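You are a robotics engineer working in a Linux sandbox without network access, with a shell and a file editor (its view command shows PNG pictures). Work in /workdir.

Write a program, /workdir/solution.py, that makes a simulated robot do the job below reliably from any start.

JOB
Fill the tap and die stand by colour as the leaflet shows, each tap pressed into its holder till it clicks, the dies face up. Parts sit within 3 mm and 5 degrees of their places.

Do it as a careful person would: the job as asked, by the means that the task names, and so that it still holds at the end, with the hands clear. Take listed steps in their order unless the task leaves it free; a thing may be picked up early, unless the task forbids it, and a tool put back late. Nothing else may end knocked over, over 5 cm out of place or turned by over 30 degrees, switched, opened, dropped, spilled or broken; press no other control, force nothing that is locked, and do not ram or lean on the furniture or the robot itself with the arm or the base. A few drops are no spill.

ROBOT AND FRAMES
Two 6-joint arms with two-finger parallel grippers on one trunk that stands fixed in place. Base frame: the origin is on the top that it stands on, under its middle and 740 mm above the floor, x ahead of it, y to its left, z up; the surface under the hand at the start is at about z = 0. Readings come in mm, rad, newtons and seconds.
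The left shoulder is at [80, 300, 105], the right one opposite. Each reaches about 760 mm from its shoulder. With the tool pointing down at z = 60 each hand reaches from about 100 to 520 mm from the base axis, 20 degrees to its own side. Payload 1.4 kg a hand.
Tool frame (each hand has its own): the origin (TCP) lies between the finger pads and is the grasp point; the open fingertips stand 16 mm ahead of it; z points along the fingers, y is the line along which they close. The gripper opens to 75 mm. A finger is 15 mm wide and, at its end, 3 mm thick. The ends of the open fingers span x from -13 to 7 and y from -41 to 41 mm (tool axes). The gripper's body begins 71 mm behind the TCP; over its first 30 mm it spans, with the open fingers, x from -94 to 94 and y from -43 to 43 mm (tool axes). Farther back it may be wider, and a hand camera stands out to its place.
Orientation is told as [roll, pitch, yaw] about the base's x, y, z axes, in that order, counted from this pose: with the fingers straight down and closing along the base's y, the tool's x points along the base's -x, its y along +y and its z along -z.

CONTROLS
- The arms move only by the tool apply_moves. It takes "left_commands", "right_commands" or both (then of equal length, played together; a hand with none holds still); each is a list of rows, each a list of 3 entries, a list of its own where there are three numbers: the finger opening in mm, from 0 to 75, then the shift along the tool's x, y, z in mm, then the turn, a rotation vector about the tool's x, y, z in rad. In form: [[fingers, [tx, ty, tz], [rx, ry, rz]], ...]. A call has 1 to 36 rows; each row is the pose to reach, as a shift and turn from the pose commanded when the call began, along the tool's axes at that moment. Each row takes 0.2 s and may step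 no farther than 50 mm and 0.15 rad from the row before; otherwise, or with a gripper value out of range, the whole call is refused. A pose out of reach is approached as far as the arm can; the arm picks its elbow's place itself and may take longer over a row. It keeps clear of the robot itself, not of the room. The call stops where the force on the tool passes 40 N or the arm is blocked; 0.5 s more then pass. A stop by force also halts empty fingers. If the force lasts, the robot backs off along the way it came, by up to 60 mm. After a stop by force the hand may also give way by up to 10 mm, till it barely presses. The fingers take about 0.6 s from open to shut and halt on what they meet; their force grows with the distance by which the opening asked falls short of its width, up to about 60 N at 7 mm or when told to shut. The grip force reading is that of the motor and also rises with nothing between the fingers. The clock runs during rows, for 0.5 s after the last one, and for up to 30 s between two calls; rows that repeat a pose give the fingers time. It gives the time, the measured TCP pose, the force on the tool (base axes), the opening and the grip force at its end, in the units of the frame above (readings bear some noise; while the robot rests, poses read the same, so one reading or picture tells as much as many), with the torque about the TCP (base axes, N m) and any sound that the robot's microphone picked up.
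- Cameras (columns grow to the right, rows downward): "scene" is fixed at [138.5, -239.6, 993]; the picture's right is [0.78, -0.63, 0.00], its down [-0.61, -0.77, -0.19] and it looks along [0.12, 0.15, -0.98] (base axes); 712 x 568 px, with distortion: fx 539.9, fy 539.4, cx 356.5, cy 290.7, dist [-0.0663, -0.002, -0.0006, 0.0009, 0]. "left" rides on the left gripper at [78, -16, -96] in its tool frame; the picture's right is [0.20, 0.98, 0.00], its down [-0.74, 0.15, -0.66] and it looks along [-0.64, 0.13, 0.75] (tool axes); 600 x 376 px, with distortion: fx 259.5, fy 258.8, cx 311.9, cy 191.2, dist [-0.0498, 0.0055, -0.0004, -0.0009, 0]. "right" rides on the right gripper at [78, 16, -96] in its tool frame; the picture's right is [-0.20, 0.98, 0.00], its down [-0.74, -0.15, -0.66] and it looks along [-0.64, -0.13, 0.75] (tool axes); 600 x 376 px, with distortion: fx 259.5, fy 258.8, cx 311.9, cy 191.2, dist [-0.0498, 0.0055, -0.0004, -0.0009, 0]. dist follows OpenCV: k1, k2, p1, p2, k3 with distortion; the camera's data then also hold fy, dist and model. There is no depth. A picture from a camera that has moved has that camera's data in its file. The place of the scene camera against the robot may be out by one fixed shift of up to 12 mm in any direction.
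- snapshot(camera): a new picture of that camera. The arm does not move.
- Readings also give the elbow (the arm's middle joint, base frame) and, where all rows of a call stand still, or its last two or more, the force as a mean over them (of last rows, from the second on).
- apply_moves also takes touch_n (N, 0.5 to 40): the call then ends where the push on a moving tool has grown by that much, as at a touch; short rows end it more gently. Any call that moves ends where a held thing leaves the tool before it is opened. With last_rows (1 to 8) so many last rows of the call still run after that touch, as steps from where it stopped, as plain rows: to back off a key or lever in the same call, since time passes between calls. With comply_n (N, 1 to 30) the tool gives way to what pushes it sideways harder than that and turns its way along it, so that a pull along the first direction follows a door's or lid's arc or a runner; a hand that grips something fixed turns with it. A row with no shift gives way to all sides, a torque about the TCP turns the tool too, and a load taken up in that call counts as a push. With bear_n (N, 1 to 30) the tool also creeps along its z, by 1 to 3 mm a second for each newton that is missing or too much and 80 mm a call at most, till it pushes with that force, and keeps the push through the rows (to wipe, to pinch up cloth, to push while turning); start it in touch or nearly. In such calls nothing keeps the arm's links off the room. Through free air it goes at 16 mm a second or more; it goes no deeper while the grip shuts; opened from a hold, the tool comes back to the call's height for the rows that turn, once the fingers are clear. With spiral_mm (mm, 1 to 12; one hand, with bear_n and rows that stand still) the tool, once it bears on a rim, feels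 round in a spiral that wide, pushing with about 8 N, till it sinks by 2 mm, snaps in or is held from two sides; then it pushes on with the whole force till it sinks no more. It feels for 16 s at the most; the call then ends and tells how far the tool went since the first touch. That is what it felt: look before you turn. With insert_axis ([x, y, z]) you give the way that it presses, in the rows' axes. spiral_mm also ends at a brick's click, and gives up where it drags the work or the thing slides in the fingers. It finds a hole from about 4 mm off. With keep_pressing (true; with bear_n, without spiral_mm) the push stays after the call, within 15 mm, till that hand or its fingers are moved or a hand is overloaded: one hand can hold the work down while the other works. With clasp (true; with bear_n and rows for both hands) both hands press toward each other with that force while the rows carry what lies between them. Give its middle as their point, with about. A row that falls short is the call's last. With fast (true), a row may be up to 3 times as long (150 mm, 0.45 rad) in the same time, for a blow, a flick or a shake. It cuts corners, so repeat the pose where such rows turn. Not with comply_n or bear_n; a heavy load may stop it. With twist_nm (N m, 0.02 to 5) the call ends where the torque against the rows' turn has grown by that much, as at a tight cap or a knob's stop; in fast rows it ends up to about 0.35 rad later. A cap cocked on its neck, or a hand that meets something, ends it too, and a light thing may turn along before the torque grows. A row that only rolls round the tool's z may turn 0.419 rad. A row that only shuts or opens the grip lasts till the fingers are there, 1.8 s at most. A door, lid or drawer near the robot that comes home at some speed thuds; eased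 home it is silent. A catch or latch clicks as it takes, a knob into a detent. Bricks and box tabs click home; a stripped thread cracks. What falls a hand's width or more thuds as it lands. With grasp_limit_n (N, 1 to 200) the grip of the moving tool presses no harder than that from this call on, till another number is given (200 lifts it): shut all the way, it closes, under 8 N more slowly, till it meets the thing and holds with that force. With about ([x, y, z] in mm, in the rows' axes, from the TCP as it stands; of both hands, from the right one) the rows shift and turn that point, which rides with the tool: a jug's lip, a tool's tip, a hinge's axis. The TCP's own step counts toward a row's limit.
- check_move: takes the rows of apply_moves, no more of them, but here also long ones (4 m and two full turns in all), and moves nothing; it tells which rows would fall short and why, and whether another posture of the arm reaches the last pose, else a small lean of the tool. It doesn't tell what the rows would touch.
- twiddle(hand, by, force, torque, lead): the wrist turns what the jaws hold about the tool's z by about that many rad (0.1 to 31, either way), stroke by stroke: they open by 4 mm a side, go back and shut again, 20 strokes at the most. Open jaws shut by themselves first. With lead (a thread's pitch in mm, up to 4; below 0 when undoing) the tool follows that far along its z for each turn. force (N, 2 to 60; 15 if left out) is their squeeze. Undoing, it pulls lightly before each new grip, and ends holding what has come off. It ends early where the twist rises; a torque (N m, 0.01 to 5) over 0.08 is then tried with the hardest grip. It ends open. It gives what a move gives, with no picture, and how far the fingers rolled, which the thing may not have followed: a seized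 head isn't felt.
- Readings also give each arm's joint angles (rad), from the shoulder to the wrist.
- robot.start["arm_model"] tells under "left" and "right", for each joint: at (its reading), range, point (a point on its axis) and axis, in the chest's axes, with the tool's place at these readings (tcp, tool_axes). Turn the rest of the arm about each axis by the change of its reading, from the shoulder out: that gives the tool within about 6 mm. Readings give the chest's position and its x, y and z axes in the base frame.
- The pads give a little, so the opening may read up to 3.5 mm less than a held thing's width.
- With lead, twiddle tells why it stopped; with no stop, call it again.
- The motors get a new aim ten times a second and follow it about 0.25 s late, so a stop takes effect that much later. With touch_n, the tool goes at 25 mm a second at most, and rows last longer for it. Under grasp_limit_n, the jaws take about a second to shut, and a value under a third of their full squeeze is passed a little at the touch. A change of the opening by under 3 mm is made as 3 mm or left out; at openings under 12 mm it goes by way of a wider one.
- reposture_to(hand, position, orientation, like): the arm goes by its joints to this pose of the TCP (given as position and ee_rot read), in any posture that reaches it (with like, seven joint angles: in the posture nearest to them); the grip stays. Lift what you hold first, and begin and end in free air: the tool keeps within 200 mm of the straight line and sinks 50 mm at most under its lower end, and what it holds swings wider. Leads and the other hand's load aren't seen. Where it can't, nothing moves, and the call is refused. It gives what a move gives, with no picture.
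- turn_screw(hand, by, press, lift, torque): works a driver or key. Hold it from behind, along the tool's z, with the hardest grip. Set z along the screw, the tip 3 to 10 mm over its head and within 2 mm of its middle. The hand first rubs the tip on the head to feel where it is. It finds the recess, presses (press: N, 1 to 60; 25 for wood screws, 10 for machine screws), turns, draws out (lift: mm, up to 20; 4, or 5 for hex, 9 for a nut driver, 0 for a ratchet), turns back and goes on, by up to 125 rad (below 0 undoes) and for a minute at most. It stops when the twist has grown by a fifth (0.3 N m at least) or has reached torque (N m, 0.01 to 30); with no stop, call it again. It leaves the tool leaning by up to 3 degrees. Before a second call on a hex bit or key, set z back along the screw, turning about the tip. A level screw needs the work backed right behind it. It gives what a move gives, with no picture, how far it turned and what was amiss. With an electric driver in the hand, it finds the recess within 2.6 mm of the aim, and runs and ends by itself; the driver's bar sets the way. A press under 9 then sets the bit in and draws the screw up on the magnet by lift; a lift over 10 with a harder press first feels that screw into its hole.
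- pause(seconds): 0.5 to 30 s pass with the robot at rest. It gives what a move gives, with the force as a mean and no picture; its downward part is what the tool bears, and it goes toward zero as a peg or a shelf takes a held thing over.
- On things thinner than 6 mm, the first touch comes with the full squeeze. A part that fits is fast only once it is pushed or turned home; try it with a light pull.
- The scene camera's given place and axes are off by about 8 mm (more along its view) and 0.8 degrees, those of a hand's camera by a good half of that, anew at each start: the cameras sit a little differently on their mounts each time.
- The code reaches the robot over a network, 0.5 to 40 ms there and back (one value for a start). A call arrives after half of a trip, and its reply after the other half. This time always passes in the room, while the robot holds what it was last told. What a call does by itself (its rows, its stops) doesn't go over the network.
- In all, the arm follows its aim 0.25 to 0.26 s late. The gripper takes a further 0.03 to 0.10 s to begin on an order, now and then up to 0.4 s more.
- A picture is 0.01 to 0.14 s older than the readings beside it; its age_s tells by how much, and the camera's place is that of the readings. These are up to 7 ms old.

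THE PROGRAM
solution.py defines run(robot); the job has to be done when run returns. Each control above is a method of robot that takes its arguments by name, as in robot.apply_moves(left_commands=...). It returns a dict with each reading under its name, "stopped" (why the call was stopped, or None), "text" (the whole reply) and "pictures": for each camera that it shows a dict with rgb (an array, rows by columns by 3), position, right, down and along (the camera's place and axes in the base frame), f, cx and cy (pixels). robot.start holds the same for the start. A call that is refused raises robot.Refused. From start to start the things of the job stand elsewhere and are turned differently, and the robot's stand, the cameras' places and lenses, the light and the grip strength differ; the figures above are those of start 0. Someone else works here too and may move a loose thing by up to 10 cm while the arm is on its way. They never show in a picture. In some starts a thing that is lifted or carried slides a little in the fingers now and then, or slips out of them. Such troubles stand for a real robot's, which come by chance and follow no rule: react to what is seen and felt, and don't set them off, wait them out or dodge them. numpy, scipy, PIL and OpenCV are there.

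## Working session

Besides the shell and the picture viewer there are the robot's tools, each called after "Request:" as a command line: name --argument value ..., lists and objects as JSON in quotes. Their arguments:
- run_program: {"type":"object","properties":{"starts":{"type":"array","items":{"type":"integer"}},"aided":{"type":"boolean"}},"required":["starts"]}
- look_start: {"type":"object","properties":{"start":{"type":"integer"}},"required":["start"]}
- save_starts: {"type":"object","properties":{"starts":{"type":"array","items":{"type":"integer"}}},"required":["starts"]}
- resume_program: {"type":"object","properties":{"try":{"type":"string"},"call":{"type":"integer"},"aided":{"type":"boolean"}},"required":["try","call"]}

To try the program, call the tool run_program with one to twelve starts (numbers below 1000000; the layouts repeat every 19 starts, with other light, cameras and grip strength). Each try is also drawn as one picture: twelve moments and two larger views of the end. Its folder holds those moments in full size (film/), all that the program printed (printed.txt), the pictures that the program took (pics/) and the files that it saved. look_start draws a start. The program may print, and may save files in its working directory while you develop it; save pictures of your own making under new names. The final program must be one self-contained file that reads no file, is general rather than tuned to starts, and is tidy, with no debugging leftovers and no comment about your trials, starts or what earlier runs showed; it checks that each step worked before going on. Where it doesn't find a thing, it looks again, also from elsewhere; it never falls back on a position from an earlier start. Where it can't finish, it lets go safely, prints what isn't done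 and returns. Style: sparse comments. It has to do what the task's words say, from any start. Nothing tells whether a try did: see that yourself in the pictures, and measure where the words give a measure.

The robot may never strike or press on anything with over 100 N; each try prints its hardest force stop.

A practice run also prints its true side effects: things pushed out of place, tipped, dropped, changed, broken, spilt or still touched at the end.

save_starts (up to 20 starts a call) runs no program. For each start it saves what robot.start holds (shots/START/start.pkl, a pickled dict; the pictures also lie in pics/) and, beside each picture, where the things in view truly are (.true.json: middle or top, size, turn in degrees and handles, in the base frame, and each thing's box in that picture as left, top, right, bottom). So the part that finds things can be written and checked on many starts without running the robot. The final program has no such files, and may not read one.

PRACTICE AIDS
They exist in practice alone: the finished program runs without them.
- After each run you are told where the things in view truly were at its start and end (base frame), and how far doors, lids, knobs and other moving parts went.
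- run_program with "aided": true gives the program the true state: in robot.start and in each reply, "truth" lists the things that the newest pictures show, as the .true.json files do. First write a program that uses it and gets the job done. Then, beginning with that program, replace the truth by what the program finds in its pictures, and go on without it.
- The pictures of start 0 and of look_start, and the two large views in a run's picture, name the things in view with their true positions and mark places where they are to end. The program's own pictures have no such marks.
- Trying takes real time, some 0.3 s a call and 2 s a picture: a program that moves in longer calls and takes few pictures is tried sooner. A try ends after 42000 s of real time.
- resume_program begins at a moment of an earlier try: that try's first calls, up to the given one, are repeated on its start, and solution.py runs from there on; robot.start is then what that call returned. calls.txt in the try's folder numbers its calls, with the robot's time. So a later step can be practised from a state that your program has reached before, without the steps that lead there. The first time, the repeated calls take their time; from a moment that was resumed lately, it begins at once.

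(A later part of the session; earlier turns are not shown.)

Request:
run_program --starts '[448,459,460,461,462,464,465,466,469,472,476,477]' --aided false

```text
start 448: the program ran to its end; ended at 726 s after 507 calls; force stops 0; side effects: none; picture: runs/044_start448/film.png
truly, at the start (base frame, mm): yellow tap holder middle [254.0, -361.0, 23.0], turned -48.0 degrees; yellow banded die middle [582.0, 79.0, 6.0], turned -24.0 degrees; red tap holder middle [480.0, -307.0, 23.0], turned -113.0 degrees; red banded die middle [302.0, 73.0, 7.0], turned -90.0 degrees; green tap holder middle [343.0, -440.0, 23.0], turned -101.0 degrees; green banded die middle [491.0, 96.0, 9.0], turned -64.0 degrees; blue tap holder middle [488.0, -433.0, 23.0], turned 98.0 degrees; blue banded die middle [155.0, 47.0, 11.0], turned 101.0 degrees; yellow ringed tap middle [402.0, 6.0, 49.0], turned -90.0 degrees; red ringed tap middle [272.0, 6.0, 54.0], turned -90.0 degrees; green ringed tap middle [467.0, 6.0, 61.0], turned -90.0 degrees; blue ringed tap middle [337.0, 6.0, 64.0], turned -90.0 degrees; knurled nut middle [357.0, 338.0, 86.0], turned -90.0 degrees; pipe guide middle [357.0, 383.0, 77.0], turned -90.0 degrees; die head cover middle [357.0, 383.0, 71.0], turned -90.0 degrees; chaser middle [381.0, 407.0, 45.0], turned 45.0 degrees
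truly, at the end (base frame, mm): yellow tap holder middle [407.0, -100.0, 29.0], turned -36.0 degrees; yellow banded die middle [347.0, -100.0, 27.0], turned -5.0 degrees; red tap holder middle [407.0, -165.0, 29.0], turned 160.0 degrees; red banded die middle [347.0, -165.0, 29.0], turned -157.0 degrees; green tap holder middle [406.0, -232.0, 29.0], turned 112.0 degrees; green banded die middle [347.0, -232.0, 31.0], turned 125.0 degrees; blue tap holder middle [407.0, -303.0, 29.0], turned 176.0 degrees; blue banded die middle [347.0, -304.0, 33.0], turned -22.0 degrees; yellow ringed tap middle [407.0, -100.0, 72.0], turned -90.0 degrees; red ringed tap middle [407.0, -165.0, 77.0], turned -150.0 degrees; green ringed tap middle [406.0, -232.0, 84.0], turned -114.0 degrees; blue ringed tap middle [407.0, -303.0, 87.0], turned -138.0 degrees; die head cover middle [357.0, 383.0, 71.0], turned -90.0 degrees; scrap tray middle [357.0, 211.0, 15.0], turned -90.0 degrees; draining block middle [370.0, 7.0, 14.0], turned -90.0 degrees; die head leaflet middle [666.0, 328.0, 133.0], turned -90.0 degrees
All dies, holders and taps are in place.

start 459: the program ran to its end; ended at 730 s after 510 calls; force stops 0; side effects: none; picture: runs/044_start459/film.png
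truly, at the start (base frame, mm): yellow tap holder middle [211.0, -413.0, 23.0], turned -51.0 degrees; yellow banded die middle [512.0, 96.0, 6.0], turned -19.0 degrees; red tap holder middle [483.0, -348.0, 23.0], turned 45.0 degrees; red banded die middle [242.0, 71.0, 7.0], turned 180.0 degrees; green tap holder middle [202.0, -289.0, 23.0], turned 158.0 degrees; green banded die middle [366.0, 77.0, 9.0], turned 39.0 degrees; blue tap holder middle [349.0, -415.0, 23.0], turned -140.0 degrees; blue banded die middle [212.0, 182.0, 11.0], turned -172.0 degrees; yellow ringed tap middle [402.0, 6.0, 49.0], turned -90.0 degrees; red ringed tap middle [272.0, 6.0, 54.0], turned -90.0 degrees; green ringed tap middle [467.0, 6.0, 61.0], turned -90.0 degrees; blue ringed tap middle [337.0, 6.0, 64.0], turned -90.0 degrees; knurled nut middle [357.0, 338.0, 86.0], turned -90.0 degrees; chaser middle [381.0, 359.0, 45.0], turned -45.0 degrees; pipe guide middle [357.0, 383.0, 77.0], turned -90.0 degrees; die head cover middle [357.0, 383.0, 71.0], turned -90.0 degrees
truly, at the end (base frame, mm): yellow tap holder middle [407.0, -100.0, 29.0], turned -114.0 degrees; yellow banded die middle [346.0, -100.0, 27.0], turned -15.0 degrees; red tap holder middle [407.0, -165.0, 29.0], turned 109.0 degrees; red banded die middle [347.0, -165.0, 29.0], turned 129.0 degrees; green tap holder middle [407.0, -232.0, 29.0], turned 167.0 degrees; green banded die middle [347.0, -232.0, 31.0], turned -18.0 degrees; blue tap holder middle [407.0, -304.0, 29.0], turned -134.0 degrees; blue banded die middle [347.0, -304.0, 33.0], turned -43.0 degrees; yellow ringed tap middle [407.0, -100.0, 72.0], turned -90.0 degrees; red ringed tap middle [407.0, -165.0, 77.0], turned -155.0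 degrees; green ringed tap middle [407.0, -232.0, 84.0], turned -114.0 degrees; blue ringed tap middle [407.0, -304.0, 87.0], turned -139.0 degrees; pipe guide middle [357.0, 383.0, 77.0], turned -90.0 degrees; die head cover middle [357.0, 383.0, 71.0], turned -90.0 degrees; knurled nut middle [357.0, 428.0, 86.0], turned -90.0 degrees; chaser middle [381.0, 407.0, 45.0], turned 45.0 degrees
All dies, holders and taps are in place.

start 460: the program ran to its end; ended at 768 s after 567 calls; force stops 0; side effects: none; picture: runs/044_start460/film.png
truly, at the start (base frame, mm): yellow tap holder middle [348.0, -346.0, 23.0], turned 85.0 degrees; yellow banded die middle [475.0, 206.0, 6.0], turned -50.0 degrees; red tap holder middle [584.0, -370.0, 23.0], turned 114.0 degrees; red banded die middle [252.0, 82.0, 7.0], turned -82.0 degrees; green tap holder middle [192.0, -276.0, 23.0], turned -133.0 degrees; green banded die middle [419.0, 140.0, 9.0], turned -90.0 degrees; blue tap holder middle [275.0, -386.0, 23.0], turned -150.0 degrees; blue banded die middle [175.0, -10.0, 11.0], turned -58.0 degrees; yellow ringed tap middle [448.0, 65.0, 49.0], turned -94.0 degrees; red ringed tap middle [318.0, 74.0, 54.0], turned -94.0 degrees; green ringed tap middle [513.0, 61.0, 61.0], turned -94.0 degrees; blue ringed tap middle [383.0, 70.0, 64.0], turned -94.0 degrees; knurled nut middle [357.0, 388.0, 86.0], turned -90.0 degrees; scrap tray middle [357.0, 261.0, 15.0], turned -90.0 degrees; chaser middle [333.0, 409.0, 45.0], turned -135.0 degrees; pipe guide middle [357.0, 433.0, 77.0], turned -90.0 degrees
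truly, at the end (base frame, mm): yellow tap holder middle [407.0, -50.0, 29.0], turned 119.0 degrees; yellow banded die middle [347.0, -50.0, 27.0], turned -102.0 degrees; red tap holder middle [407.0, -115.0, 29.0], turned -171.0 degrees; red banded die middle [347.0, -115.0, 29.0], turned 163.0 degrees; green tap holder middle [407.0, -182.0, 29.0], turned -137.0 degrees; green banded die middle [347.0, -182.0, 31.0], turned -132.0 degrees; blue tap holder middle [407.0, -254.0, 29.0], turned -59.0 degrees; blue banded die middle [347.0, -254.0, 33.0], turned -119.0 degrees; yellow ringed tap middle [407.0, -50.0, 72.0], turned -107.0 degrees; red ringed tap middle [407.0, -115.0, 77.0], turned -133.0 degrees; green ringed tap middle [407.0, -182.0, 84.0], turned -146.0 degrees; blue ringed tap middle [407.0, -254.0, 87.0], turned -137.0 degrees; knurled nut middle [357.0, 388.0, 86.0], turned -90.0 degrees; pipe guide middle [357.0, 433.0, 77.0], turned -90.0 degrees; die head cover middle [357.0, 433.0, 71.0], turned -90.0 degrees; knurled nut middle [357.0, 478.0, 86.0], turned -90.0 degrees
All dies, holders and taps are in place.

start 461: the program ran to its end; ended at 646 s after 465 calls; force stops 0; side effects: none; picture: runs/044_start461/film.png
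truly, at the start (base frame, mm): yellow tap holder middle [261.0, -342.0, 23.0], turned -32.0 degrees; yellow banded die middle [344.0, 129.0, 6.0], turned 179.0 degrees; red tap holder middle [534.0, -350.0, 23.0], turned -96.0 degrees; red banded die middle [242.0, 164.0, 7.0], turned -47.0 degrees; green tap holder middle [204.0, -206.0, 23.0], turned -134.0 degrees; green banded die middle [443.0, 147.0, 9.0], turned -93.0 degrees; blue tap holder middle [449.0, -358.0, 23.0], turned 75.0 degrees; blue banded die middle [126.0, 177.0, 11.0], turned -51.0 degrees; yellow ringed tap middle [400.0, 66.0, 49.0], turned -91.0 degrees; red ringed tap middle [270.0, 68.0, 54.0], turned -91.0 degrees; green ringed tap middle [465.0, 65.0, 61.0], turned -91.0 degrees; blue ringed tap middle [335.0, 67.0, 64.0], turned -91.0 degrees; knurled nut middle [357.0, 388.0, 86.0], turned -90.0 degrees; scrap tray middle [357.0, 261.0, 15.0], turned -90.0 degrees; chaser middle [333.0, 409.0, 45.0], turned -135.0 degrees; pipe guide middle [357.0, 433.0, 77.0], turned -90.0 degrees
truly, at the end (base frame, mm): yellow tap holder middle [407.0, -50.0, 29.0], turned -19.0 degrees; yellow banded die middle [347.0, -50.0, 27.0], turned -4.0 degrees; red tap holder middle [407.0, -115.0, 29.0], turned -37.0 degrees; red banded die middle [347.0, -115.0, 29.0], turned -89.0 degrees; green tap holder middle [407.0, -182.0, 29.0], turned -174.0 degrees; green banded die middle [347.0, -182.0, 31.0], turned 173.0 degrees; blue tap holder middle [406.0, -254.0, 29.0], turned 91.0 degrees; blue banded die middle [347.0, -254.0, 33.0], turned 143.0 degrees; yellow ringed tap middle [407.0, -50.0, 72.0], turned -87.0 degrees; red ringed tap middle [407.0, -115.0, 77.0], turned -135.0 degrees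; green ringed tap middle [407.0, -182.0, 84.0], turned -113.0 degrees; blue ringed tap middle [406.0, -254.0, 87.0], turned -138.0 degrees; knurled nut middle [357.0, 478.0, 86.0], turned -90.0 degrees; scrap tray middle [357.0, 261.0, 15.0], turned -90.0 degrees; draining block middle [368.0, 67.0, 14.0], turned -91.0 degrees; die head leaflet middle [666.0, 378.0, 133.0], turned -90.0 degrees
All dies, holders and taps are in place.

start 462: the program ran to its end; ended at 629 s after 476 calls; force stops 0; side effects: none; picture: runs/044_start462/film.png
truly, at the start (base frame, mm): yellow banded die middle [563.0, -126.0, 6.0], turned 24.0 degrees; red tap holder middle [454.0, -359.0, 23.0], turned 103.0 degrees; red banded die middle [320.0, -103.0, 7.0], turned -70.0 degrees; green tap holder middle [135.0, -540.0, 23.0], turned 107.0 degrees; green banded die middle [430.0, -126.0, 9.0], turned -165.0 degrees; blue tap holder middle [453.0, -603.0, 23.0], turned 71.0 degrees; blue banded die middle [173.0, -167.0, 11.0], turned 148.0 degrees; yellow ringed tap middle [402.0, -194.0, 49.0], turned -90.0 degrees; red ringed tap middle [272.0, -194.0, 54.0], turned -90.0 degrees; green ringed tap middle [467.0, -194.0, 61.0], turned -90.0 degrees; blue ringed tap middle [337.0, -194.0, 64.0], turned -90.0 degrees; knurled nut middle [357.0, 228.0, 86.0], turned -90.0 degrees; pipe guide middle [357.0, 183.0, 77.0], turned -90.0 degrees; die head cover middle [357.0, 183.0, 71.0], turned -90.0 degrees; draining block middle [370.0, -194.0, 14.0], turned -90.0 degrees; chaser middle [381.0, 159.0, 45.0], turned -45.0 degrees
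truly, at the end (base frame, mm): yellow tap holder middle [407.0, -300.0, 29.0], turned -40.0 degrees; yellow banded die middle [347.0, -300.0, 27.0], turned 29.0 degrees; red tap holder middle [407.0, -365.0, 29.0], turned 54.0 degrees; red banded die middle [347.0, -365.0, 29.0], turned -70.0 degrees; green tap holder middle [407.0, -432.0, 29.0], turned 147.0 degrees; green banded die middle [347.0, -432.0, 31.0], turned 62.0 degrees; blue tap holder middle [407.0, -504.0, 29.0], turned 139.0 degrees; blue banded die middle [347.0, -504.0, 33.0], turned 15.0 degrees; yellow ringed tap middle [407.0, -300.0, 72.0], turned -153.0 degrees; red ringed tap middle [407.0, -365.0, 77.0], turned -103.0 degrees; green ringed tap middle [407.0, -432.0, 84.0], turned -125.0 degrees; blue ringed tap middle [407.0, -504.0, 87.0], turned -141.0 degrees; knurled nut middle [357.0, 138.0, 86.0], turned -90.0 degrees; draining block middle [370.0, -194.0, 14.0], turned -90.0 degrees; gear kit board middle [362.0, 618.0, 14.0], turned -90.0 degrees; scrap tray middle [357.0, 11.0, 15.0], turned -90.0 degrees
All dies, holders and taps are in place.

start 464: the program ran to its end; ended at 600 s after 433 calls; force stops 0; side effects: none; picture: runs/044_start464/film.png
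truly, at the start (base frame, mm): yellow tap holder middle [227.0, -341.0, 23.0], turned -78.0 degrees; yellow banded die middle [409.0, 270.0, 6.0], turned 149.0 degrees; red tap holder middle [427.0, -324.0, 23.0], turned 177.0 degrees; red banded die middle [244.0, 126.0, 7.0], turned -97.0 degrees; green tap holder middle [212.0, -118.0, 23.0], turned -126.0 degrees; green banded die middle [462.0, 146.0, 9.0], turned -98.0 degrees; blue tap holder middle [346.0, -385.0, 23.0], turned -79.0 degrees; blue banded die middle [112.0, 103.0, 11.0], turned 137.0 degrees; yellow ringed tap middle [340.0, 54.0, 49.0], turned -89.0 degrees; red ringed tap middle [210.0, 52.0, 54.0], turned -89.0 degrees; green ringed tap middle [405.0, 55.0, 61.0], turned -89.0 degrees; blue ringed tap middle [275.0, 53.0, 64.0], turned -89.0 degrees; knurled nut middle [307.0, 388.0, 86.0], turned -90.0 degrees; scrap tray middle [307.0, 261.0, 15.0], turned -90.0 degrees; chaser middle [331.0, 409.0, 45.0], turned -45.0 degrees; pipe guide middle [307.0, 433.0, 77.0], turned -90.0 degrees
truly, at the end (base frame, mm): yellow tap holder middle [357.0, -50.0, 29.0], turned -60.0 degrees; yellow banded die middle [297.0, -50.0, 27.0], turned 48.0 degrees; red tap holder middle [357.0, -115.0, 29.0], turned 140.0 degrees; red banded die middle [297.0, -115.0, 29.0], turned -172.0 degrees; green tap holder middle [357.0, -182.0, 29.0], turned -165.0 degrees; green banded die middle [297.0, -182.0, 31.0], turned 143.0 degrees; blue tap holder middle [357.0, -254.0, 29.0], turned -138.0 degrees; blue banded die middle [297.0, -254.0, 33.0], turned 174.0 degrees; yellow ringed tap middle [357.0, -50.0, 72.0], turned -77.0 degrees; red ringed tap middle [357.0, -115.0, 77.0], turned -137.0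 degrees; green ringed tap middle [357.0, -182.0, 84.0], turned -116.0 degrees; blue ringed tap middle [357.0, -254.0, 87.0], turned -138.0 degrees; knurled nut middle [307.0, 388.0, 86.0], turned -90.0 degrees; pipe guide middle [307.0, 433.0, 77.0], turned -90.0 degrees; die head cover middle [307.0, 433.0, 71.0], turned -90.0 degrees; chaser middle [331.0, 409.0, 45.0], turned -45.0 degrees
All dies, holders and taps are in place.

start 465: the program ran to its end; ended at 764 s after 529 calls; force stops 0; side effects: none; picture: runs/044_start465/film.png
truly, at the start (base frame, mm): yellow tap holder middle [331.0, -399.0, 23.0], turned 94.0 degrees; yellow banded die middle [495.0, 239.0, 6.0], turned -157.0 degrees; red tap holder middle [484.0, -196.0, 23.0], turned -39.0 degrees; red banded die middle [388.0, 130.0, 7.0], turned 88.0 degrees; green tap holder middle [226.0, -376.0, 23.0], turned 49.0 degrees; green banded die middle [457.0, 151.0, 9.0], turned -87.0 degrees; blue tap holder middle [493.0, -388.0, 23.0], turned -32.0 degrees; blue banded die middle [211.0, 180.0, 11.0], turned 167.0 degrees; yellow ringed tap middle [370.0, 62.0, 49.0], turned -87.0 degrees; red ringed tap middle [240.0, 55.0, 54.0], turned -87.0 degrees; green ringed tap middle [435.0, 66.0, 61.0], turned -87.0 degrees; blue ringed tap middle [305.0, 58.0, 64.0], turned -87.0 degrees; knurled nut middle [357.0, 388.0, 86.0], turned -90.0 degrees; scrap tray middle [357.0, 261.0, 15.0], turned -90.0 degrees; chaser middle [333.0, 409.0, 45.0], turned -135.0 degrees; pipe guide middle [357.0, 433.0, 77.0], turned -90.0 degrees
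truly, at the end (base frame, mm): yellow tap holder middle [407.0, -50.0, 29.0], turned -2.0 degrees; yellow banded die middle [347.0, -50.0, 27.0], turned 138.0 degrees; red tap holder middle [407.0, -115.0, 29.0], turned -12.0 degrees; red banded die middle [347.0, -115.0, 29.0], turned 24.0 degrees; green tap holder middle [407.0, -182.0, 29.0], turned -2.0 degrees; green banded die middle [347.0, -182.0, 31.0], turned -171.0 degrees; blue tap holder middle [407.0, -254.0, 29.0], turned 75.0 degrees; blue banded die middle [347.0, -254.0, 33.0], turned 58.0 degrees; yellow ringed tap middle [407.0, -50.0, 72.0], turned -88.0 degrees; red ringed tap middle [407.0, -115.0, 77.0], turned -134.0 degrees; green ringed tap middle [407.0, -182.0, 84.0], turned -111.0 degrees; blue ringed tap middle [407.0, -254.0, 87.0], turned -137.0 degrees; pipe guide middle [357.0, 433.0, 77.0], turned -90.0 degrees; die head cover middle [357.0, 433.0, 71.0], turned -90.0 degrees; scrap tray middle [357.0, 261.0, 15.0], turned -90.0 degrees; draining block middle [338.0, 61.0, 14.0], turned -87.0 degrees
All dies, holders and taps are in place.

start 466: the program ran to its end; ended at 918 s after 529 calls; force stops 0; side effects: tr tap22 does not stay where it was left; picture: runs/044_start466/film.png
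truly, at the start (base frame, mm): yellow tap holder middle [328.0, -430.0, 23.0], turned -158.0 degrees; yellow banded die middle [526.0, -21.0, 6.0], turned 164.0 degrees; red tap holder middle [585.0, -405.0, 23.0], turned -6.0 degrees; red banded die middle [299.0, 68.0, 7.0], turned -9.0 degrees; green tap holder middle [154.0, -330.0, 23.0], turned 20.0 degrees; green banded die middle [412.0, 89.0, 9.0], turned -102.0 degrees; blue tap holder middle [446.0, -428.0, 23.0], turned -121.0 degrees; blue banded die middle [211.0, 96.0, 11.0], turned 150.0 degrees; yellow ringed tap middle [402.0, 6.0, 49.0], turned -90.0 degrees; red ringed tap middle [272.0, 6.0, 54.0], turned -90.0 degrees; green ringed tap middle [467.0, 6.0, 61.0], turned -90.0 degrees; blue ringed tap middle [337.0, 6.0, 64.0], turned -90.0 degrees; knurled nut middle [357.0, 338.0, 86.0], turned -90.0 degrees; chaser middle [381.0, 359.0, 45.0], turned -45.0 degrees; pipe guide middle [357.0, 383.0, 77.0], turned -90.0 degrees; die head cover middle [357.0, 383.0, 71.0], turned -90.0 degrees
truly, at the end (base frame, mm): yellow tap holder middle [407.0, -100.0, 29.0], turned -75.0 degrees; yellow banded die middle [346.0, -100.0, 27.0], turned 129.0 degrees; red tap holder middle [407.0, -165.0, 29.0], turned 169.0 degrees; red banded die middle [347.0, -165.0, 29.0], turned -74.0 degrees; green tap holder middle [407.0, -232.0, 29.0], turned 29.0 degrees; green banded die middle [347.0, -232.0, 31.0], turned -101.0 degrees; blue tap holder middle [407.0, -304.0, 29.0], turned -41.0 degrees; blue banded die middle [347.0, -304.0, 33.0], turned 32.0 degrees; yellow ringed tap middle [407.0, -100.0, 72.0], turned -90.0 degrees; red ringed tap middle [407.0, -165.0, 77.0], turned -150.0 degrees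; green ringed tap middle [407.0, -232.0, 84.0], turned -115.0 degrees; blue ringed tap middle [306.0, -45.0, 10.0], turned 47.0 degrees; knurled nut middle [357.0, 338.0, 86.0], turned -90.0 degrees; pipe guide middle [357.0, 383.0, 77.0], turned -90.0 degrees; die head cover middle [357.0, 383.0, 71.0], turned -90.0 degrees; knurled nut middle [357.0, 428.0, 86.0], turned -90.0 degrees
Not done: blue tap (the arm was stopped)

start 469: the program ran to its end; ended at 674 s after 477 calls; force stops 0; side effects: none; picture: runs/044_start469/film.png
truly, at the start (base frame, mm): yellow tap holder middle [334.0, -374.0, 23.0], turned 25.0 degrees; yellow banded die middle [526.0, 75.0, 6.0], turned -61.0 degrees; red tap holder middle [484.0, -220.0, 23.0], turned 6.0 degrees; red banded die middle [372.0, 81.0, 7.0], turned -126.0 degrees; green tap holder middle [245.0, -314.0, 23.0], turned 23.0 degrees; green banded die middle [448.0, 78.0, 9.0], turned -88.0 degrees; blue tap holder middle [492.0, -365.0, 23.0], turned -115.0 degrees; blue banded die middle [163.0, -25.0, 11.0], turned 43.0 degrees; yellow ringed tap middle [383.0, 9.0, 49.0], turned -89.0 degrees; red ringed tap middle [253.0, 8.0, 54.0], turned -89.0 degrees; green ringed tap middle [448.0, 10.0, 61.0], turned -89.0 degrees; blue ringed tap middle [318.0, 8.0, 64.0], turned -89.0 degrees; knurled nut middle [357.0, 338.0, 86.0], turned -90.0 degrees; pipe guide middle [357.0, 383.0, 77.0], turned -90.0 degrees; die head cover middle [357.0, 383.0, 71.0], turned -90.0 degrees; chaser middle [333.0, 359.0, 45.0], turned -135.0 degrees
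truly, at the end (base frame, mm): yellow tap holder middle [407.0, -100.0, 29.0], turned 118.0 degrees; yellow banded die middle [347.0, -100.0, 27.0], turned -42.0 degrees; red tap holder middle [407.0, -165.0, 29.0], turned -30.0 degrees; red banded die middle [347.0, -165.0, 29.0], turned -147.0 degrees; green tap holder middle [407.0, -232.0, 29.0], turned 2.0 degrees; green banded die middle [347.0, -232.0, 31.0], turned -158.0 degrees; blue tap holder middle [407.0, -304.0, 29.0], turned -106.0 degrees; blue banded die middle [346.0, -304.0, 33.0], turned 7.0 degrees; yellow ringed tap middle [407.0, -100.0, 72.0], turned -91.0 degrees; red ringed tap middle [407.0, -165.0, 77.0], turned -154.0 degrees; green ringed tap middle [407.0, -232.0, 84.0], turned -115.0 degrees; blue ringed tap middle [407.0, -304.0, 87.0], turned -141.0 degrees; knurled nut middle [357.0, 338.0, 86.0], turned -90.0 degrees; pipe guide middle [357.0, 383.0, 77.0], turned -90.0 degrees; chaser middle [333.0, 359.0, 45.0], turned -135.0 degrees; die head cover middle [357.0, 383.0, 71.0], turned -90.0 degrees
All dies, holders and taps are in place.

start 472: the program ran to its end; ended at 877 s after 703 calls; force stops 0; side effects: none; picture: runs/044_start472/film.png
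truly, at the start (base frame, mm): yellow tap holder middle [238.0, -354.0, 23.0], turned -124.0 degrees; yellow banded die middle [492.0, 187.0, 6.0], turned 35.0 degrees; red tap holder middle [561.0, -396.0, 23.0], turned -4.0 degrees; red banded die middle [312.0, 104.0, 7.0], turned -93.0 degrees; green tap holder middle [228.0, -181.0, 23.0], turned -46.0 degrees; green banded die middle [426.0, 86.0, 9.0], turned 55.0 degrees; blue tap holder middle [484.0, -243.0, 23.0], turned 114.0 degrees; blue banded die middle [113.0, 54.0, 11.0], turned -170.0 degrees; yellow ringed tap middle [368.0, -8.0, 49.0], turned -95.0 degrees; red ringed tap middle [239.0, 3.0, 54.0], turned -95.0 degrees; green ringed tap middle [433.0, -14.0, 61.0], turned -95.0 degrees; blue ringed tap middle [304.0, -3.0, 64.0], turned -95.0 degrees; knurled nut middle [357.0, 338.0, 86.0], turned -90.0 degrees; chaser middle [381.0, 359.0, 45.0], turned -45.0 degrees; pipe guide middle [357.0, 383.0, 77.0], turned -90.0 degrees; die head cover middle [357.0, 383.0, 71.0], turned -90.0 degrees
truly, at the end (base frame, mm): yellow tap holder middle [407.0, -100.0, 29.0], turned -63.0 degrees; yellow banded die middle [347.0, -100.0, 27.0], turned -16.0 degrees; red tap holder middle [407.0, -165.0, 29.0], turned -65.0 degrees; red banded die middle [347.0, -165.0, 29.0], turned -17.0 degrees; green tap holder middle [407.0, -232.0, 29.0], turned -109.0 degrees; green banded die middle [347.0, -232.0, 31.0], turned 70.0 degrees; blue tap holder middle [407.0, -304.0, 29.0], turned 70.0 degrees; blue banded die middle [347.0, -304.0, 33.0], turned 154.0 degrees; yellow ringed tap middle [407.0, -100.0, 72.0], turned -86.0 degrees; red ringed tap middle [407.0, -165.0, 77.0], turned -147.0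 degrees; green ringed tap middle [407.0, -232.0, 84.0], turned -122.0 degrees; blue ringed tap middle [407.0, -304.0, 87.0], turned -150.0 degrees; knurled nut middle [357.0, 338.0, 86.0], turned -90.0 degrees; pipe guide middle [357.0, 383.0, 77.0], turned -90.0 degrees; die head cover middle [357.0, 383.0, 71.0], turned -90.0 degrees; chaser middle [381.0, 359.0, 45.0], turned -45.0 degrees
All dies, holders and taps are in place.

start 476: the program ran to its end; ended at 727 s after 445 calls; force stops 0; side effects: none; picture: runs/044_start476/film.png
truly, at the start (base frame, mm): yellow tap holder middle [257.0, -346.0, 23.0], turned -69.0 degrees; yellow banded die middle [472.0, 208.0, 6.0], turned 40.0 degrees; red tap holder middle [416.0, -304.0, 23.0], turned 95.0 degrees; red banded die middle [298.0, 153.0, 7.0], turned -95.0 degrees; green tap holder middle [148.0, -312.0, 23.0], turned 107.0 degrees; green banded die middle [403.0, 138.0, 9.0], turned -86.0 degrees; blue tap holder middle [331.0, -356.0, 23.0], turned 104.0 degrees; blue banded die middle [31.0, 103.0, 11.0], turned 172.0 degrees; red ringed tap middle [180.0, 69.0, 54.0], turned -94.0 degrees; blue ringed tap middle [245.0, 64.0, 64.0], turned -94.0 degrees; knurled nut middle [307.0, 388.0, 86.0], turned -90.0 degrees; scrap tray middle [307.0, 261.0, 15.0], turned -90.0 degrees; chaser middle [331.0, 409.0, 45.0], turned -45.0 degrees; pipe guide middle [307.0, 433.0, 77.0], turned -90.0 degrees; die head cover middle [307.0, 433.0, 71.0], turned -90.0 degrees; knurled nut middle [307.0, 478.0, 86.0], turned -90.0 degrees
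truly, at the end (base frame, mm): yellow tap holder middle [357.0, -50.0, 29.0], turned -29.0 degrees; yellow banded die middle [297.0, -50.0, 27.0], turned -33.0 degrees; red tap holder middle [357.0, -115.0, 29.0], turned 63.0 degrees; red banded die middle [297.0, -115.0, 29.0], turned -82.0 degrees; green tap holder middle [266.0, -427.0, 19.0], turned -47.0 degrees; green banded die middle [297.0, -182.0, 31.0], turned -160.0 degrees; blue tap holder middle [357.0, -254.0, 29.0], turned 124.0 degrees; blue banded die middle [297.0, -254.0, 33.0], turned 132.0 degrees; yellow ringed tap middle [357.0, -50.0, 72.0], turned -135.0 degrees; red ringed tap middle [357.0, -115.0, 77.0], turned -146.0 degrees; green ringed tap middle [375.0, 57.0, 61.0], turned -94.0 degrees; blue ringed tap middle [357.0, -254.0, 87.0], turned -147.0 degrees; knurled nut middle [307.0, 388.0, 86.0], turned -90.0 degrees; pipe guide middle [307.0, 433.0, 77.0], turned -90.0 degrees; die head cover middle [307.0, 433.0, 71.0], turned -90.0 degrees; chaser middle [331.0, 409.0, 45.0], turned -45.0 degrees
Not done: green holder (the arm was stopped), green tap

start 477: the program ran to its end; ended at 592 s after 424 calls; force stops 0; side effects: none; picture: runs/044_start477/film.png
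truly, at the start (base frame, mm): yellow tap holder middle [243.0, -413.0, 23.0], turned 104.0 degrees; yellow banded die middle [461.0, 80.0, 6.0], turned -82.0 degrees; red tap holder middle [478.0, -398.0, 23.0], turned -26.0 degrees; red banded die middle [246.0, 52.0, 7.0], turned 148.0 degrees; green banded die middle [372.0, 80.0, 9.0], turned -99.0 degrees; blue tap holder middle [364.0, -434.0, 23.0], turned -112.0 degrees; blue banded die middle [99.0, 34.0, 11.0], turned -168.0 degrees; yellow ringed tap middle [453.0, -3.0, 49.0], turned -96.0 degrees; red ringed tap middle [324.0, 10.0, 54.0], turned -96.0 degrees; green ringed tap middle [518.0, -9.0, 61.0], turned -96.0 degrees; blue ringed tap middle [389.0, 4.0, 64.0], turned -96.0 degrees; knurled nut middle [357.0, 338.0, 86.0], turned -90.0 degrees; pipe guide middle [357.0, 383.0, 77.0], turned -90.0 degrees; die head cover middle [357.0, 383.0, 71.0], turned -90.0 degrees; chaser middle [381.0, 407.0, 45.0], turned 45.0 degrees; scrap tray middle [357.0, 211.0, 15.0], turned -90.0 degrees
truly, at the end (base frame, mm): yellow tap holder middle [406.0, -100.0, 29.0], turned 45.0 degrees; yellow banded die middle [347.0, -100.0, 27.0], turned -107.0 degrees; red tap holder middle [407.0, -165.0, 29.0], turned -65.0 degrees; red banded die middle [347.0, -165.0, 29.0], turned 101.0 degrees; green tap holder middle [407.0, -232.0, 29.0], turned 123.0 degrees; green banded die middle [347.0, -232.0, 31.0], turned 145.0 degrees; blue tap holder middle [407.0, -304.0, 29.0], turned -137.0 degrees; blue banded die middle [347.0, -304.0, 33.0], turned 170.0 degrees; yellow ringed tap middle [406.0, -100.0, 72.0], turned -90.0 degrees; red ringed tap middle [407.0, -165.0, 77.0], turned -148.0 degrees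; green ringed tap middle [407.0, -232.0, 84.0], turned -115.0 degrees; blue ringed tap middle [407.0, -304.0, 87.0], turned -138.0 degrees; knurled nut middle [357.0, 338.0, 86.0], turned -90.0 degrees; die head cover middle [357.0, 383.0, 71.0], turned -90.0 degrees; scrap tray middle [357.0, 211.0, 15.0], turned -90.0 degrees; planet pin middle [250.0, 679.0, 36.0], turned -90.0 degrees
All dies, holders and taps are in place.
```

```bash
cd /workdir && tail -150 runs/044_start466/calls.txt | cut -c1-170
```

```text
380 664.6 s apply_moves
381 665.5 s apply_moves
382 666.4 s apply_moves
383 667.3 s apply_moves
384 667.4 s snapshot
385 668.8 s apply_moves
386 669.7 s apply_moves
387 669.7 s snapshot
388 671.2 s apply_moves
389 672.1 s apply_moves
390 673.2 s apply_moves
391 674.2 s apply_moves
392 675.3 s apply_moves
393 676.2 s apply_moves
394 677.3 s apply_moves
395 679.0 s apply_moves
396 679.0 s snapshot
397 684.6 s apply_moves
398 684.6 s snapshot
399 686.5 s apply_moves
400 686.5 s snapshot
401 688.2 s apply_moves
402 689.2 s apply_moves
403 689.2 s snapshot
404 690.9 s apply_moves
405 690.9 s snapshot
406 693.1 s apply_moves
407 696.1 s apply_moves
408 699.9 s apply_moves
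409 699.9 s snapshot
410 700.5 s snapshot
411 701.7 s apply_moves
412 702.6 s apply_moves
413 703.5 s apply_moves
414 704.5 s apply_moves
415 704.5 s snapshot
416 705.1 s snapshot
417 706.2 s apply_moves
418 707.1 s apply_moves
419 711.0 s apply_moves
420 711.9 s apply_moves
421 713.0 s apply_moves
422 714.1 s apply_moves
423 715.5 s apply_moves
424 716.6 s apply_moves
425 718.3 s apply_moves
426 719.2 s apply_moves
427 720.3 s apply_moves
428 721.9 s apply_moves
429 721.9 s snapshot
430 727.6 s apply_moves
431 727.6 s snapshot
432 729.4 s apply_moves
433 729.5 s snapshot
434 731.1 s apply_moves
435 731.2 s snapshot
436 732.9 s apply_moves
437 732.9 s snapshot
438 735.2 s apply_moves
439 739.5 s apply_moves
440 743.6 s apply_moves
441 743.6 s snapshot
442 744.2 s snapshot
443 745.4 s apply_moves
444 746.3 s apply_moves
445 747.2 s apply_moves
446 747.2 s snapshot
447 747.9 s snapshot
448 749.1 s apply_moves
449 750.1 s apply_moves
450 754.3 s apply_moves
451 755.5 s apply_moves
452 756.6 s apply_moves
453 757.7 s apply_moves
454 759.0 s apply_moves
455 760.1 s apply_moves
456 761.3 s apply_moves
457 763.2 s apply_moves
458 764.1 s apply_moves
459 765.2 s apply_moves
460 766.7 s apply_moves
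461 766.8 s snapshot
462 771.5 s apply_moves
463 771.5 s snapshot
464 773.4 s apply_moves
465 773.4 s snapshot
466 775.0 s apply_moves
467 775.0 s snapshot
468 776.7 s apply_moves
469 776.7 s snapshot
470 778.9 s apply_moves
471 783.1 s apply_moves
472 787.6 s apply_moves
473 787.6 s snapshot
474 788.2 s snapshot
475 789.4 s apply_moves
476 790.4 s apply_moves
477 791.3 s apply_moves
478 792.2 s apply_moves
479 792.2 s snapshot
480 792.8 s snapshot
481 794.2 s apply_moves
482 795.1 s apply_moves
483 796.0 s apply_moves
484 796.1 s snapshot
485 796.6 s snapshot
486 797.7 s apply_moves
487 798.6 s apply_moves
488 803.3 s apply_moves
489 804.4 s apply_moves
490 805.6 s apply_moves
491 806.7 s apply_moves
492 808.0 s apply_moves
493 809.1 s apply_moves
494 810.2 s apply_moves
495 811.4 s apply_moves
496 813.5 s apply_moves
497 814.4 s apply_moves
498 815.5 s apply_moves
499 817.0 s apply_moves
500 817.0 s snapshot
501 822.1 s apply_moves
502 822.1 s snapshot
503 823.9 s apply_moves
504 823.9 s snapshot
505 825.6 s apply_moves
506 826.5 s apply_moves
507 826.6 s snapshot
508 828.2 s apply_moves
509 828.2 s snapshot
510 830.8 s apply_moves
511 834.7 s apply_moves
512 838.0 s apply_moves
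513 838.0 s snapshot
514 843.1 s apply_moves
515 847.7 s apply_moves
516 847.7 s snapshot
517 852.6 s apply_moves
518 852.6 s snapshot
519 856.0 s apply_moves
520 856.0 s snapshot
521 885.7 s apply_moves
522 885.7 s snapshot
523 888.6 s apply_moves
524 888.6 s snapshot
525 911.5 s apply_moves
526 911.5 s snapshot
527 914.8 s apply_moves
528 914.8 s snapshot
529 917.6 s apply_moves
```

```bash
cd /workdir && cat src/c_arm.py
```

```text
# ---------------------------------------------------------------- the arms

class Camera:
    """The fixed camera, with the error of its given pose."""

    def __init__(self):
        self.x = np.zeros(6)
        self.mean, self.info = np.zeros(6), np.diag(1 / np.array([0.012] * 3 + [9, 9, 14]) ** 2)

    def camera(self, state):
        return nudged(state, self.x)

    def sensitivity(self, state, p):
        return rigid_sensitivity(self.camera(state), p)


def rigid_sensitivity(T, p):
    """Turn, and shift at p, per turn and shift along the axes of T."""
    R = T[:3, :3]
    return np.block([[R, np.zeros((3, 3))], [cross(R.T, p - T[:3, 3]).T, R]])


class Hand:
    """Where a hand truly is: joint offsets, sag, backlash, the camera's seat and the base's lean, learnt from pictures."""
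    SPREAD = np.array([0.03] * 6 + [0.002, 0.002, 0.01, 0.01, 0.01, 0.01] + [0.003]
                      + [0.008] * 3 + [4, 4, 6] + [0.004, 0.007, 0.001, 1.5, 2, 1.5])

    def __init__(self, start, side):
        self.side = side
        self.chain, self.motors = (Chain(start["arm_model"][side], np.array(start["chest position"], float)) for _ in range(2))
        self.mean, self.info = np.zeros(25), np.diag(1 / self.SPREAD ** 2)
        self.mean[[1, 20]] = 0.012, -0.018
        self.x = self.mean.copy()
        reading = pose(Rotation.from_euler("xyz", start[side + "_ee_rot"]).as_matrix() @ DOWN, start[side + "_position"])
        self.seat = inv(reading) @ View(start["pictures"][side]).T

    @property
    def x(self):
        return self._x

    @x.setter
    def x(self, x):
        base = flat(*self.chain.base)
        self._x, self.chain.lean = x, nudged(base, x[19:]) @ inv(base)

    @property
    def mount(self):
        return nudged(self.seat, self.x[13:19])

    def terms(self, q, way):
        weight = self.chain.weight(q)
        slack = np.clip(weight / 0.05 - np.multiply(way, (1, 0, 0, 0, 0, 1)), -1, 1)
        return np.c_[np.eye(6), np.diag(weight - (0, 4, 5, 0, 0, 0)), slack]

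    def true_joints(self, q, way):
        return q + self.terms(q, way) @ self.x[:13]

    def camera(self, state):
        return self.chain.fk(self.true_joints(*state)) @ self.mount

    def sensitivity(self, state, p):
        T, points, axes = self.chain.links(self.true_joints(*state))
        joints = np.vstack([axes.T, cross(axes, p - points).T]) @ self.terms(*state)
        return np.c_[joints, rigid_sensitivity(T @ self.mount, p), rigid_sensitivity(flat(*self.chain.base), p)]

    def fit_mount(self, views):
        """Finds the camera's seat from the fingers' outline in pictures, given as (view, gap)."""
        info, x = np.diag(1 / self.SPREAD[13:19] ** 2), np.zeros(6)
        for view, gap in views:
            keep, view.T, view.open = (view.T, view.open), nudged(self.seat, x), np.ones_like(view.open)
            cov = np.linalg.inv(info)
            reach = 3 * np.sqrt(cov[3, 3]) + 1
            shifts = np.vstack([disc(reach, 0.8) + UP * z * reach for z in (-1, -0.5, 0, 0.5, 1)]) @ view.T[:3, :3].T
            S = rigid_sensitivity(view.T, np.zeros(3))
            fit = Fit(view, Fingers(gap), best_shift(view, Fingers(gap), np.eye(4), shifts), S @ cov @ S.T * 4)
            if fit.support > 0.45:
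                seen = inv(self.seat) @ inv(fit.T) @ view.T
                gain = S.T @ fit.info @ S
                x = np.linalg.solve(info + gain, info @ x + gain @ np.r_[rotvec(seen[:3, :3]), seen[:3, 3]])
                info = info + gain
            view.T, view.open = keep
        self.x[13:19] = self.mean[13:19] = x
        self.info[13:19, 13:19] = info

    def mask(self, view, gap):
        for hull in Fingers(gap).hulls():
            uv = np.clip(view.project(hull, self.mount), -2000, 2000)
            cv2.fillConvexPoly(view.open, cv2.convexHull(uv.round().astype(np.int32)), 0)
        view.open = cv2.erode(view.open, np.ones((7, 7), np.uint8))


class Arm(Hand):
    """Moves one arm in joint space, leading each joint by its friction and by the load."""
    STIFFNESS = np.array([80, 80, 80, 10, 10, 10]) * 1e3
    FRICTION = np.array([6, 13, 17, 14, 12, 17]) * 1e-3
    BREAKAWAY = np.array([13, 33, 26, 25, 20, 18]) * 1e-3
    SCATTER = np.array([2.5, 4, 4.5, 2, 1.5, 2]) * 1e-3
    LINK_BALLS, UPPER_BALLS, BODY_BALLS = 8, 12, 30

    def __init__(self, robot, side):
        super().__init__(robot.start, side)
        self.robot, self.opening, self.load, self.clicked = robot, 75.0, None, False
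        self.stick, self.kick = self.FRICTION.copy(), np.tile(self.BREAKAWAY, (2, 1))
        self.way, self.doubt = np.zeros(6), np.ones(6)
        self.read(robot.start)
        self.aim, self.came_by = self.q.copy(), self.q[None]

    def read(self, reply):
        q = np.array(reply[self.side + "_joint angles"])[JOINTS]
        T = self.motors.fk(q)
        R = Rotation.from_euler("xyz", reply[self.side + "_ee_rot"]).as_matrix() @ DOWN
        w = 1 / np.array([0.15] * 3 + [8e-4] * 3)
        miss = np.r_[reply[self.side + "_position"] - T[:3, 3], rotvec(R @ T[:3, :3].T)] * w
        A = self.motors.jacobian(q) * w[:, None]
        self.q = q + np.linalg.solve(A.T @ A + np.eye(6) / 7e-4 ** 2, A.T @ miss)
        self.gap, self.reply = reply[self.side + "_finger_gap"], reply
        self.clicked = self.clicked or any(word in str(reply.get("heard")) for word in ("snap", "click"))
        remark(reply)  #D

    @property
    def posture(self):
        return self.true_joints(self.q, self.way)

    @property
    def T(self):
        return self.chain.fk(self.posture)

    def lookout(self, heading, radius, z, turn, tilt):
        heading, turn = -np.sign(self.chain.base[1]) * np.radians([heading, turn])
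        p = self.chain.base + radius * np.array([np.cos(heading), np.sin(heading)])
        return pose(tool_rot(heading + turn, np.radians(tilt)), (*p, z))

    @property
    def parking(self):
        return self.lookout(-5, 190, 185, 0, 10)

    def readings_for(self, q):
        return q - self.terms(q, 0) @ self.x[:13]

    def spring(self, q, force, point):
        """The lead of the joints' aims that makes a point of the tool exert a force."""
        return self.chain.jacobian(q, point)[:3].T @ force / self.STIFFNESS

    def sag(self, q):
        return 0 if self.load is None else self.spring(q, UP * self.load[0], self.load[1])

    def commands(self, poses, opening):
        """The rows from the first of some poses through the others."""
        steps = [inv(poses[0]) @ T for T in poses[1:]]
        return {self.side + "_commands": [[opening, D[:3, 3].tolist(), rotvec(D[:3, :3]).tolist()] for D in steps]}

    def allows(self, T):
        """Whether the robot's own guard lets the arm fold as far as a true pose needs."""
        q = self.chain.ik(T)
        if q is None or q[2] < 2.15:
            return q is not None
        poses = [self.motors.fk(q) for q in np.linspace(self.aim, self.readings_for(q), 13)]
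        try:
            text = self.robot.check_move(**self.commands(poses, 75))["text"]
            return "no clear posture" not in text or "the other arm" in text
        except self.robot.Refused:
            return True

    def send(self, aims):
        limits = self.motors.limits
        aims = np.clip(aims, limits[:, 0] + 0.002, limits[:, 1] - 0.002)
        poses = [self.motors.fk(self.aim)]
        for T in map(self.motors.fk, aims):
            last = poses[-1]
            n = int(max(norm(T[:3, 3] - last[:3, 3]) / 48, norm(rotvec(T[:3, :3] @ last[:3, :3].T)) / 0.14)) + 1
            poses += [between(last, T, (i + 1) / n) for i in range(n)]
        for i in range(0, len(poses) - 1, 36):
            try:
                self.read(self.robot.apply_moves(**self.commands(poses[i:i + 37], self.opening)))
            except self.robot.Refused:
                raise Snag("the move was refused")
            if self.reply["stopped"] or "out of reach" in self.reply["text"]:
                self.aim, self.doubt = self.q + self.sag(self.q), np.ones(6)
                raise Snag("the arm was stopped")
        self.aim = aims[-1]
        if self.load and self.gap < 3:
            raise Snag("the part slipped out")

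    def follow(self, path, free=True):
        """Leads the joints along a path of readings; in free air, what they then lack corrects the leads."""
        last = turn = self.q
        way, rub, aims = np.zeros(6), np.zeros(6), []
        for q in path:
            moving, sign = np.abs(q - last) > 3e-4, np.sign(q - last)
            turn = np.where(moving & (sign * way < 0), last, turn)
            way, rub = np.where(moving, sign, way), np.where(moving, sign * self.stick, rub)
            last = np.where(moving, q, last)
            aims.append(last + rub + self.sag(q))
        self.send(aims + aims[-1:])
        if free and np.abs(self.q - last).max() > 0.05 + 0.03 * self.doubt.max():
            self.send(aims[:-6:-1])
            self.doubt = np.ones(6)
            raise Snag("the arm met something")
        moved = (self.q - turn) * way > 4e-3
        self.way = np.where(moved, way, self.way)
        if free:
            surplus = (self.aim - self.q - self.sag(self.q) - way * self.stick) * moved
            self.aim = self.aim - (0.3 + 0.55 * self.doubt) * surplus
            self.stick = np.clip(self.stick + 0.1 * np.clip(surplus * way, -0.01, 0.01), 0.5 * self.FRICTION, 1.7 * self.FRICTION)
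            self.doubt = np.where(moved, 0.55 * self.doubt, self.doubt)

    def run(self, corners):
        """Goes through true postures along straight lines in joint space, easing into each."""
        last, path, self.came_by = self.q, [], np.array(corners)
        for q in map(self.readings_for, corners):
            length = max(np.abs(q - last).max() / 0.11, norm(self.chain.fk(last)[:3, 3] - self.chain.fk(q)[:3, 3]) / 32)
            f = np.linspace(0, 1, int(length * 1.25) + 3)[1:]
            path += [last + (q - last) * x for x in 0.5 * f + 0.5 * np.sin(f * np.pi / 2)]
            last = q
        self.follow(path)

    def slide(self, T, step=12.0, free=True):
        """Goes to a true pose along a straight line, as far as it is within reach."""
        A = self.T
        n = int(max(norm(A[:3, 3] - T[:3, 3]) / step, norm(rotvec(A[:3, :3] @ T[:3, :3].T)) / 0.08)) + 1
        path = self.chain.postures(between(A, T, f) for f in np.linspace(0, 1, n + 1))
        if len(path) > 1:
            self.follow([self.q + self.readings_for(q) - self.readings_for(path[0]) for q in path[1:]], free)

    def pulse(self, step):
        """Brief pulls move joints by less than the jump with which they break loose under a steady one."""
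        q, way = self.q, np.sign(step)
        rest, index = q + self.sag(q), ((way > 0).astype(int), np.arange(6))
        self.send([rest + way * self.kick[index] + step / 0.8, rest + step])
        gone = (self.q - q) * way
        lack = np.abs(step) - gone + 0.004 * (gone < 0.25 * np.abs(step))
        self.kick[index] += 0.7 * np.abs(way) * np.clip(lack, -0.01, 0.01)
        self.kick = np.clip(self.kick, 0.3 * self.BREAKAWAY, 2.2 * self.BREAKAWAY)

    def settle(self, point, goal, sideways, upward, along=UP, tries=5):
        """Brings a point of the tool near a goal, moving as few joints as will do; errors are measured across `along`."""
        W = np.array([[1, 0, -along[0] / along[2]], [0, 1, -along[1] / along[2]], [0, 0, sideways / upward]])
        misses = []
        for _ in range(tries):
            miss, J = W @ (goal - at(self.T, point)), W @ self.chain.jacobian(self.posture, point)[:3]
            misses.append(max(norm(miss[:2]), abs(miss[2])))
            if misses[-1] < sideways or len(misses) > 2 and min(misses) > max(2.5, 0.8 * misses[0]):
                break
            choices = []
            for joints in (list(c) for n in (1, 2, 3) for c in itertools.combinations(range(5), n)):
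                A, step = J[:, joints], np.zeros(6)
                step[joints] = np.linalg.solve(A.T @ A + np.eye(len(joints)) * 30 ** 2, A.T @ miss)
                scatter = ((A * self.SCATTER[joints]) ** 2).sum()
                choices.append((norm(miss - J @ step) ** 2 + norm(30 * step) ** 2 + 0.5 * scatter, step))
            step = min(choices, key=lambda c: c[0])[1]
            q = self.q  #D
            if np.abs(step).max() > 0.025:
                self.follow([self.q + step])
            else:
                self.pulse(step)
            say("    pulse", miss, step * 1e3, (self.q - q) * 1e3)  #D

    def descent(self, point):
        """The way a point of the tool goes when the shoulder alone moves, per millimetre of height."""
        way = self.chain.jacobian(self.posture, point)[:3, 1]
        return way / way[2]

    def dip(self, point, z):
        """Lowers a point of the tool to a height by the shoulder alone; what it meets is touched lightly."""
        lever = self.chain.jacobian(self.posture, point)[2, 1]
        self.follow([self.q + np.eye(6)[1] * (z - at(self.T, point)[2]) / lever], free=False)

    def press(self, point, first, last):
        """Changes a downward push at a point of the tool smoothly between two forces."""
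        forces = np.linspace(first, last, int(abs(last - first) / 3.5) + 2)[1:]
        self.send([self.q + self.spring(self.q, -UP * force, point) for force in np.r_[forces, last]])

    def grip(self, opening):
        self.opening = float(np.clip(opening, 0, 75))
        self.send([self.aim] * 2)

    def balls(self, Q, gap, held=None):
        """Spheres that cover the arm, for each true posture: the held part first, then fingers, hand and links."""
        side = np.sign(self.seat[1, 3])
        hand = Fingers(gap).balls() + [(x, y, -70, 13) for x in (-83, -57, -30, -4) for y in (-32, -11, 11, 32)]
        hand += [(-76, 0, -92, 16), (-44, 0, -92, 30)]
        hand += [(85, 17 * side, -104, 20), (52, 11 * side, -111, 13), (20, 5 * side, -116, 13), (-44, 0, -120, 38)]
        if held:
            shape, T = held
            hand = [(*at(T, p[:3]), p[3]) for p in cover(shape)] + hand
        P, frames, hand = self.chain.point, self.chain.frames(Q), np.array(hand, float)
        groups = [(5, at(self.chain.tool, hand[:, :3])), (3, np.array([P[4] - (21, 0, 0), self.chain.wrist])),
                  (2, np.linspace(P[3], P[2], 6))]
        centres = [p @ frames[j][:, :3, :3].transpose(0, 2, 1) + frames[j][:, None, :3, 3] for j, p in groups]
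        return np.concatenate(centres, 1), np.r_[hand[:, 3], [40] * self.LINK_BALLS]

    def bones(self, Q):
        """The base column and the upper arm as capsules."""
        P, frames = self.chain.point, self.chain.frames(Q)
        shoulder, elbow = (frames[1][:, :3, :3] @ P[j] + frames[1][:, :3, 3] for j in (1, 2))
        return [(np.tile(P[0] * (1, 1, 0), (len(Q), 1)), shoulder, 52), (shoulder, elbow, 36)]


def cover(shape):
    balls = []
    for r, z0, z1 in shape.solids:
        size = min(r, (z1 - z0) / 2)
        turns = np.arange(8) * np.pi / 4 if r > size + 2 else [0]
        balls += [((r - size) * np.cos(a), (r - size) * np.sin(a), z, size)
                  for z in np.linspace(z0 + size, z1 - size, int((z1 - z0) / 2 / size)) for a in turns]
    return balls


class Thing:
    """A shape at the place where it rests."""

    def __init__(self, shape, T):
        self.shape, self.T = shape, T


class Sighting:
    """A thing's pose as one picture gave it, relative to the camera."""
    FLOOR = np.array([0.004] * 3 + [0.5] * 3)

    def __init__(self, thing, fit):
        self.source, self.state, self.thing = fit.view.source, fit.view.state, thing
        self.relative = inv(fit.camera) @ fit.T
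        if isinstance(thing.shape, Stand):
            self.info = np.linalg.inv(np.linalg.inv(fit.info + np.diag([1e-2] * 3 + [1e-4] * 3)) + np.diag(self.FLOOR ** 2))
        else:
            self.info = np.zeros((6, 6))
            self.info[3:, 3:] = np.linalg.inv(np.linalg.inv(fit.info[3:, 3:] * 0.5 + np.eye(3) * 1e-4) + np.eye(3) * 0.8 ** 2)


def adjust(sightings, rounds=5):
    """Refits the cameras' errors and the things' places on the bench to all sightings."""
    sources = list({id(s.source): s.source for s in sightings}.values())
    things = list({id(s.thing): s.thing for s in sightings}.values())
    edges_at = np.cumsum([0] + [len(s.x) for s in sources] + [3] * len(things))
    span = {id(o): slice(a, b) for o, a, b in zip(sources + things, edges_at, edges_at[1:])}
    for turn in range(rounds):
        H, g = np.eye(edges_at[-1]) * 1e-6, np.zeros(edges_at[-1])
        for s in sources:
            i = span[id(s)]
            H[i, i] += s.info
            g[i] += s.info @ (s.x - s.mean)
        for s in sightings:
            seen, T = s.source.camera(s.state) @ s.relative, s.thing.T
            back = np.kron(np.eye(2), seen[:3, :3].T)
            e = back @ np.r_[rotvec(seen[:3, :3] @ T[:3, :3].T), seen[:3, 3] - T[:3, 3]]
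            A = np.zeros((6, len(g)))
            A[:, span[id(s.source)]] = back @ s.source.sensitivity(s.state, seen[:3, 3])
            A[:, span[id(s.thing)]] = -back[:, [3, 4, 2]]
            W = s.info / (1 + e @ s.info @ e / (4 + 30 * 0.3 ** turn * (rounds > 3)) ** 2)
            H += A.T @ W @ A
            g += A.T @ W @ e
        step = -np.linalg.solve(H, g)
        for s in sources:
            s.x = s.x + step[span[id(s)]]
        for t in things:
            dx, dy, yaw = step[span[id(t)]]
            t.T = pose(rot(UP * yaw * isinstance(t.shape, Stand)) @ t.T[:3, :3], t.T[:3, 3] + (dx, dy, 0))
```

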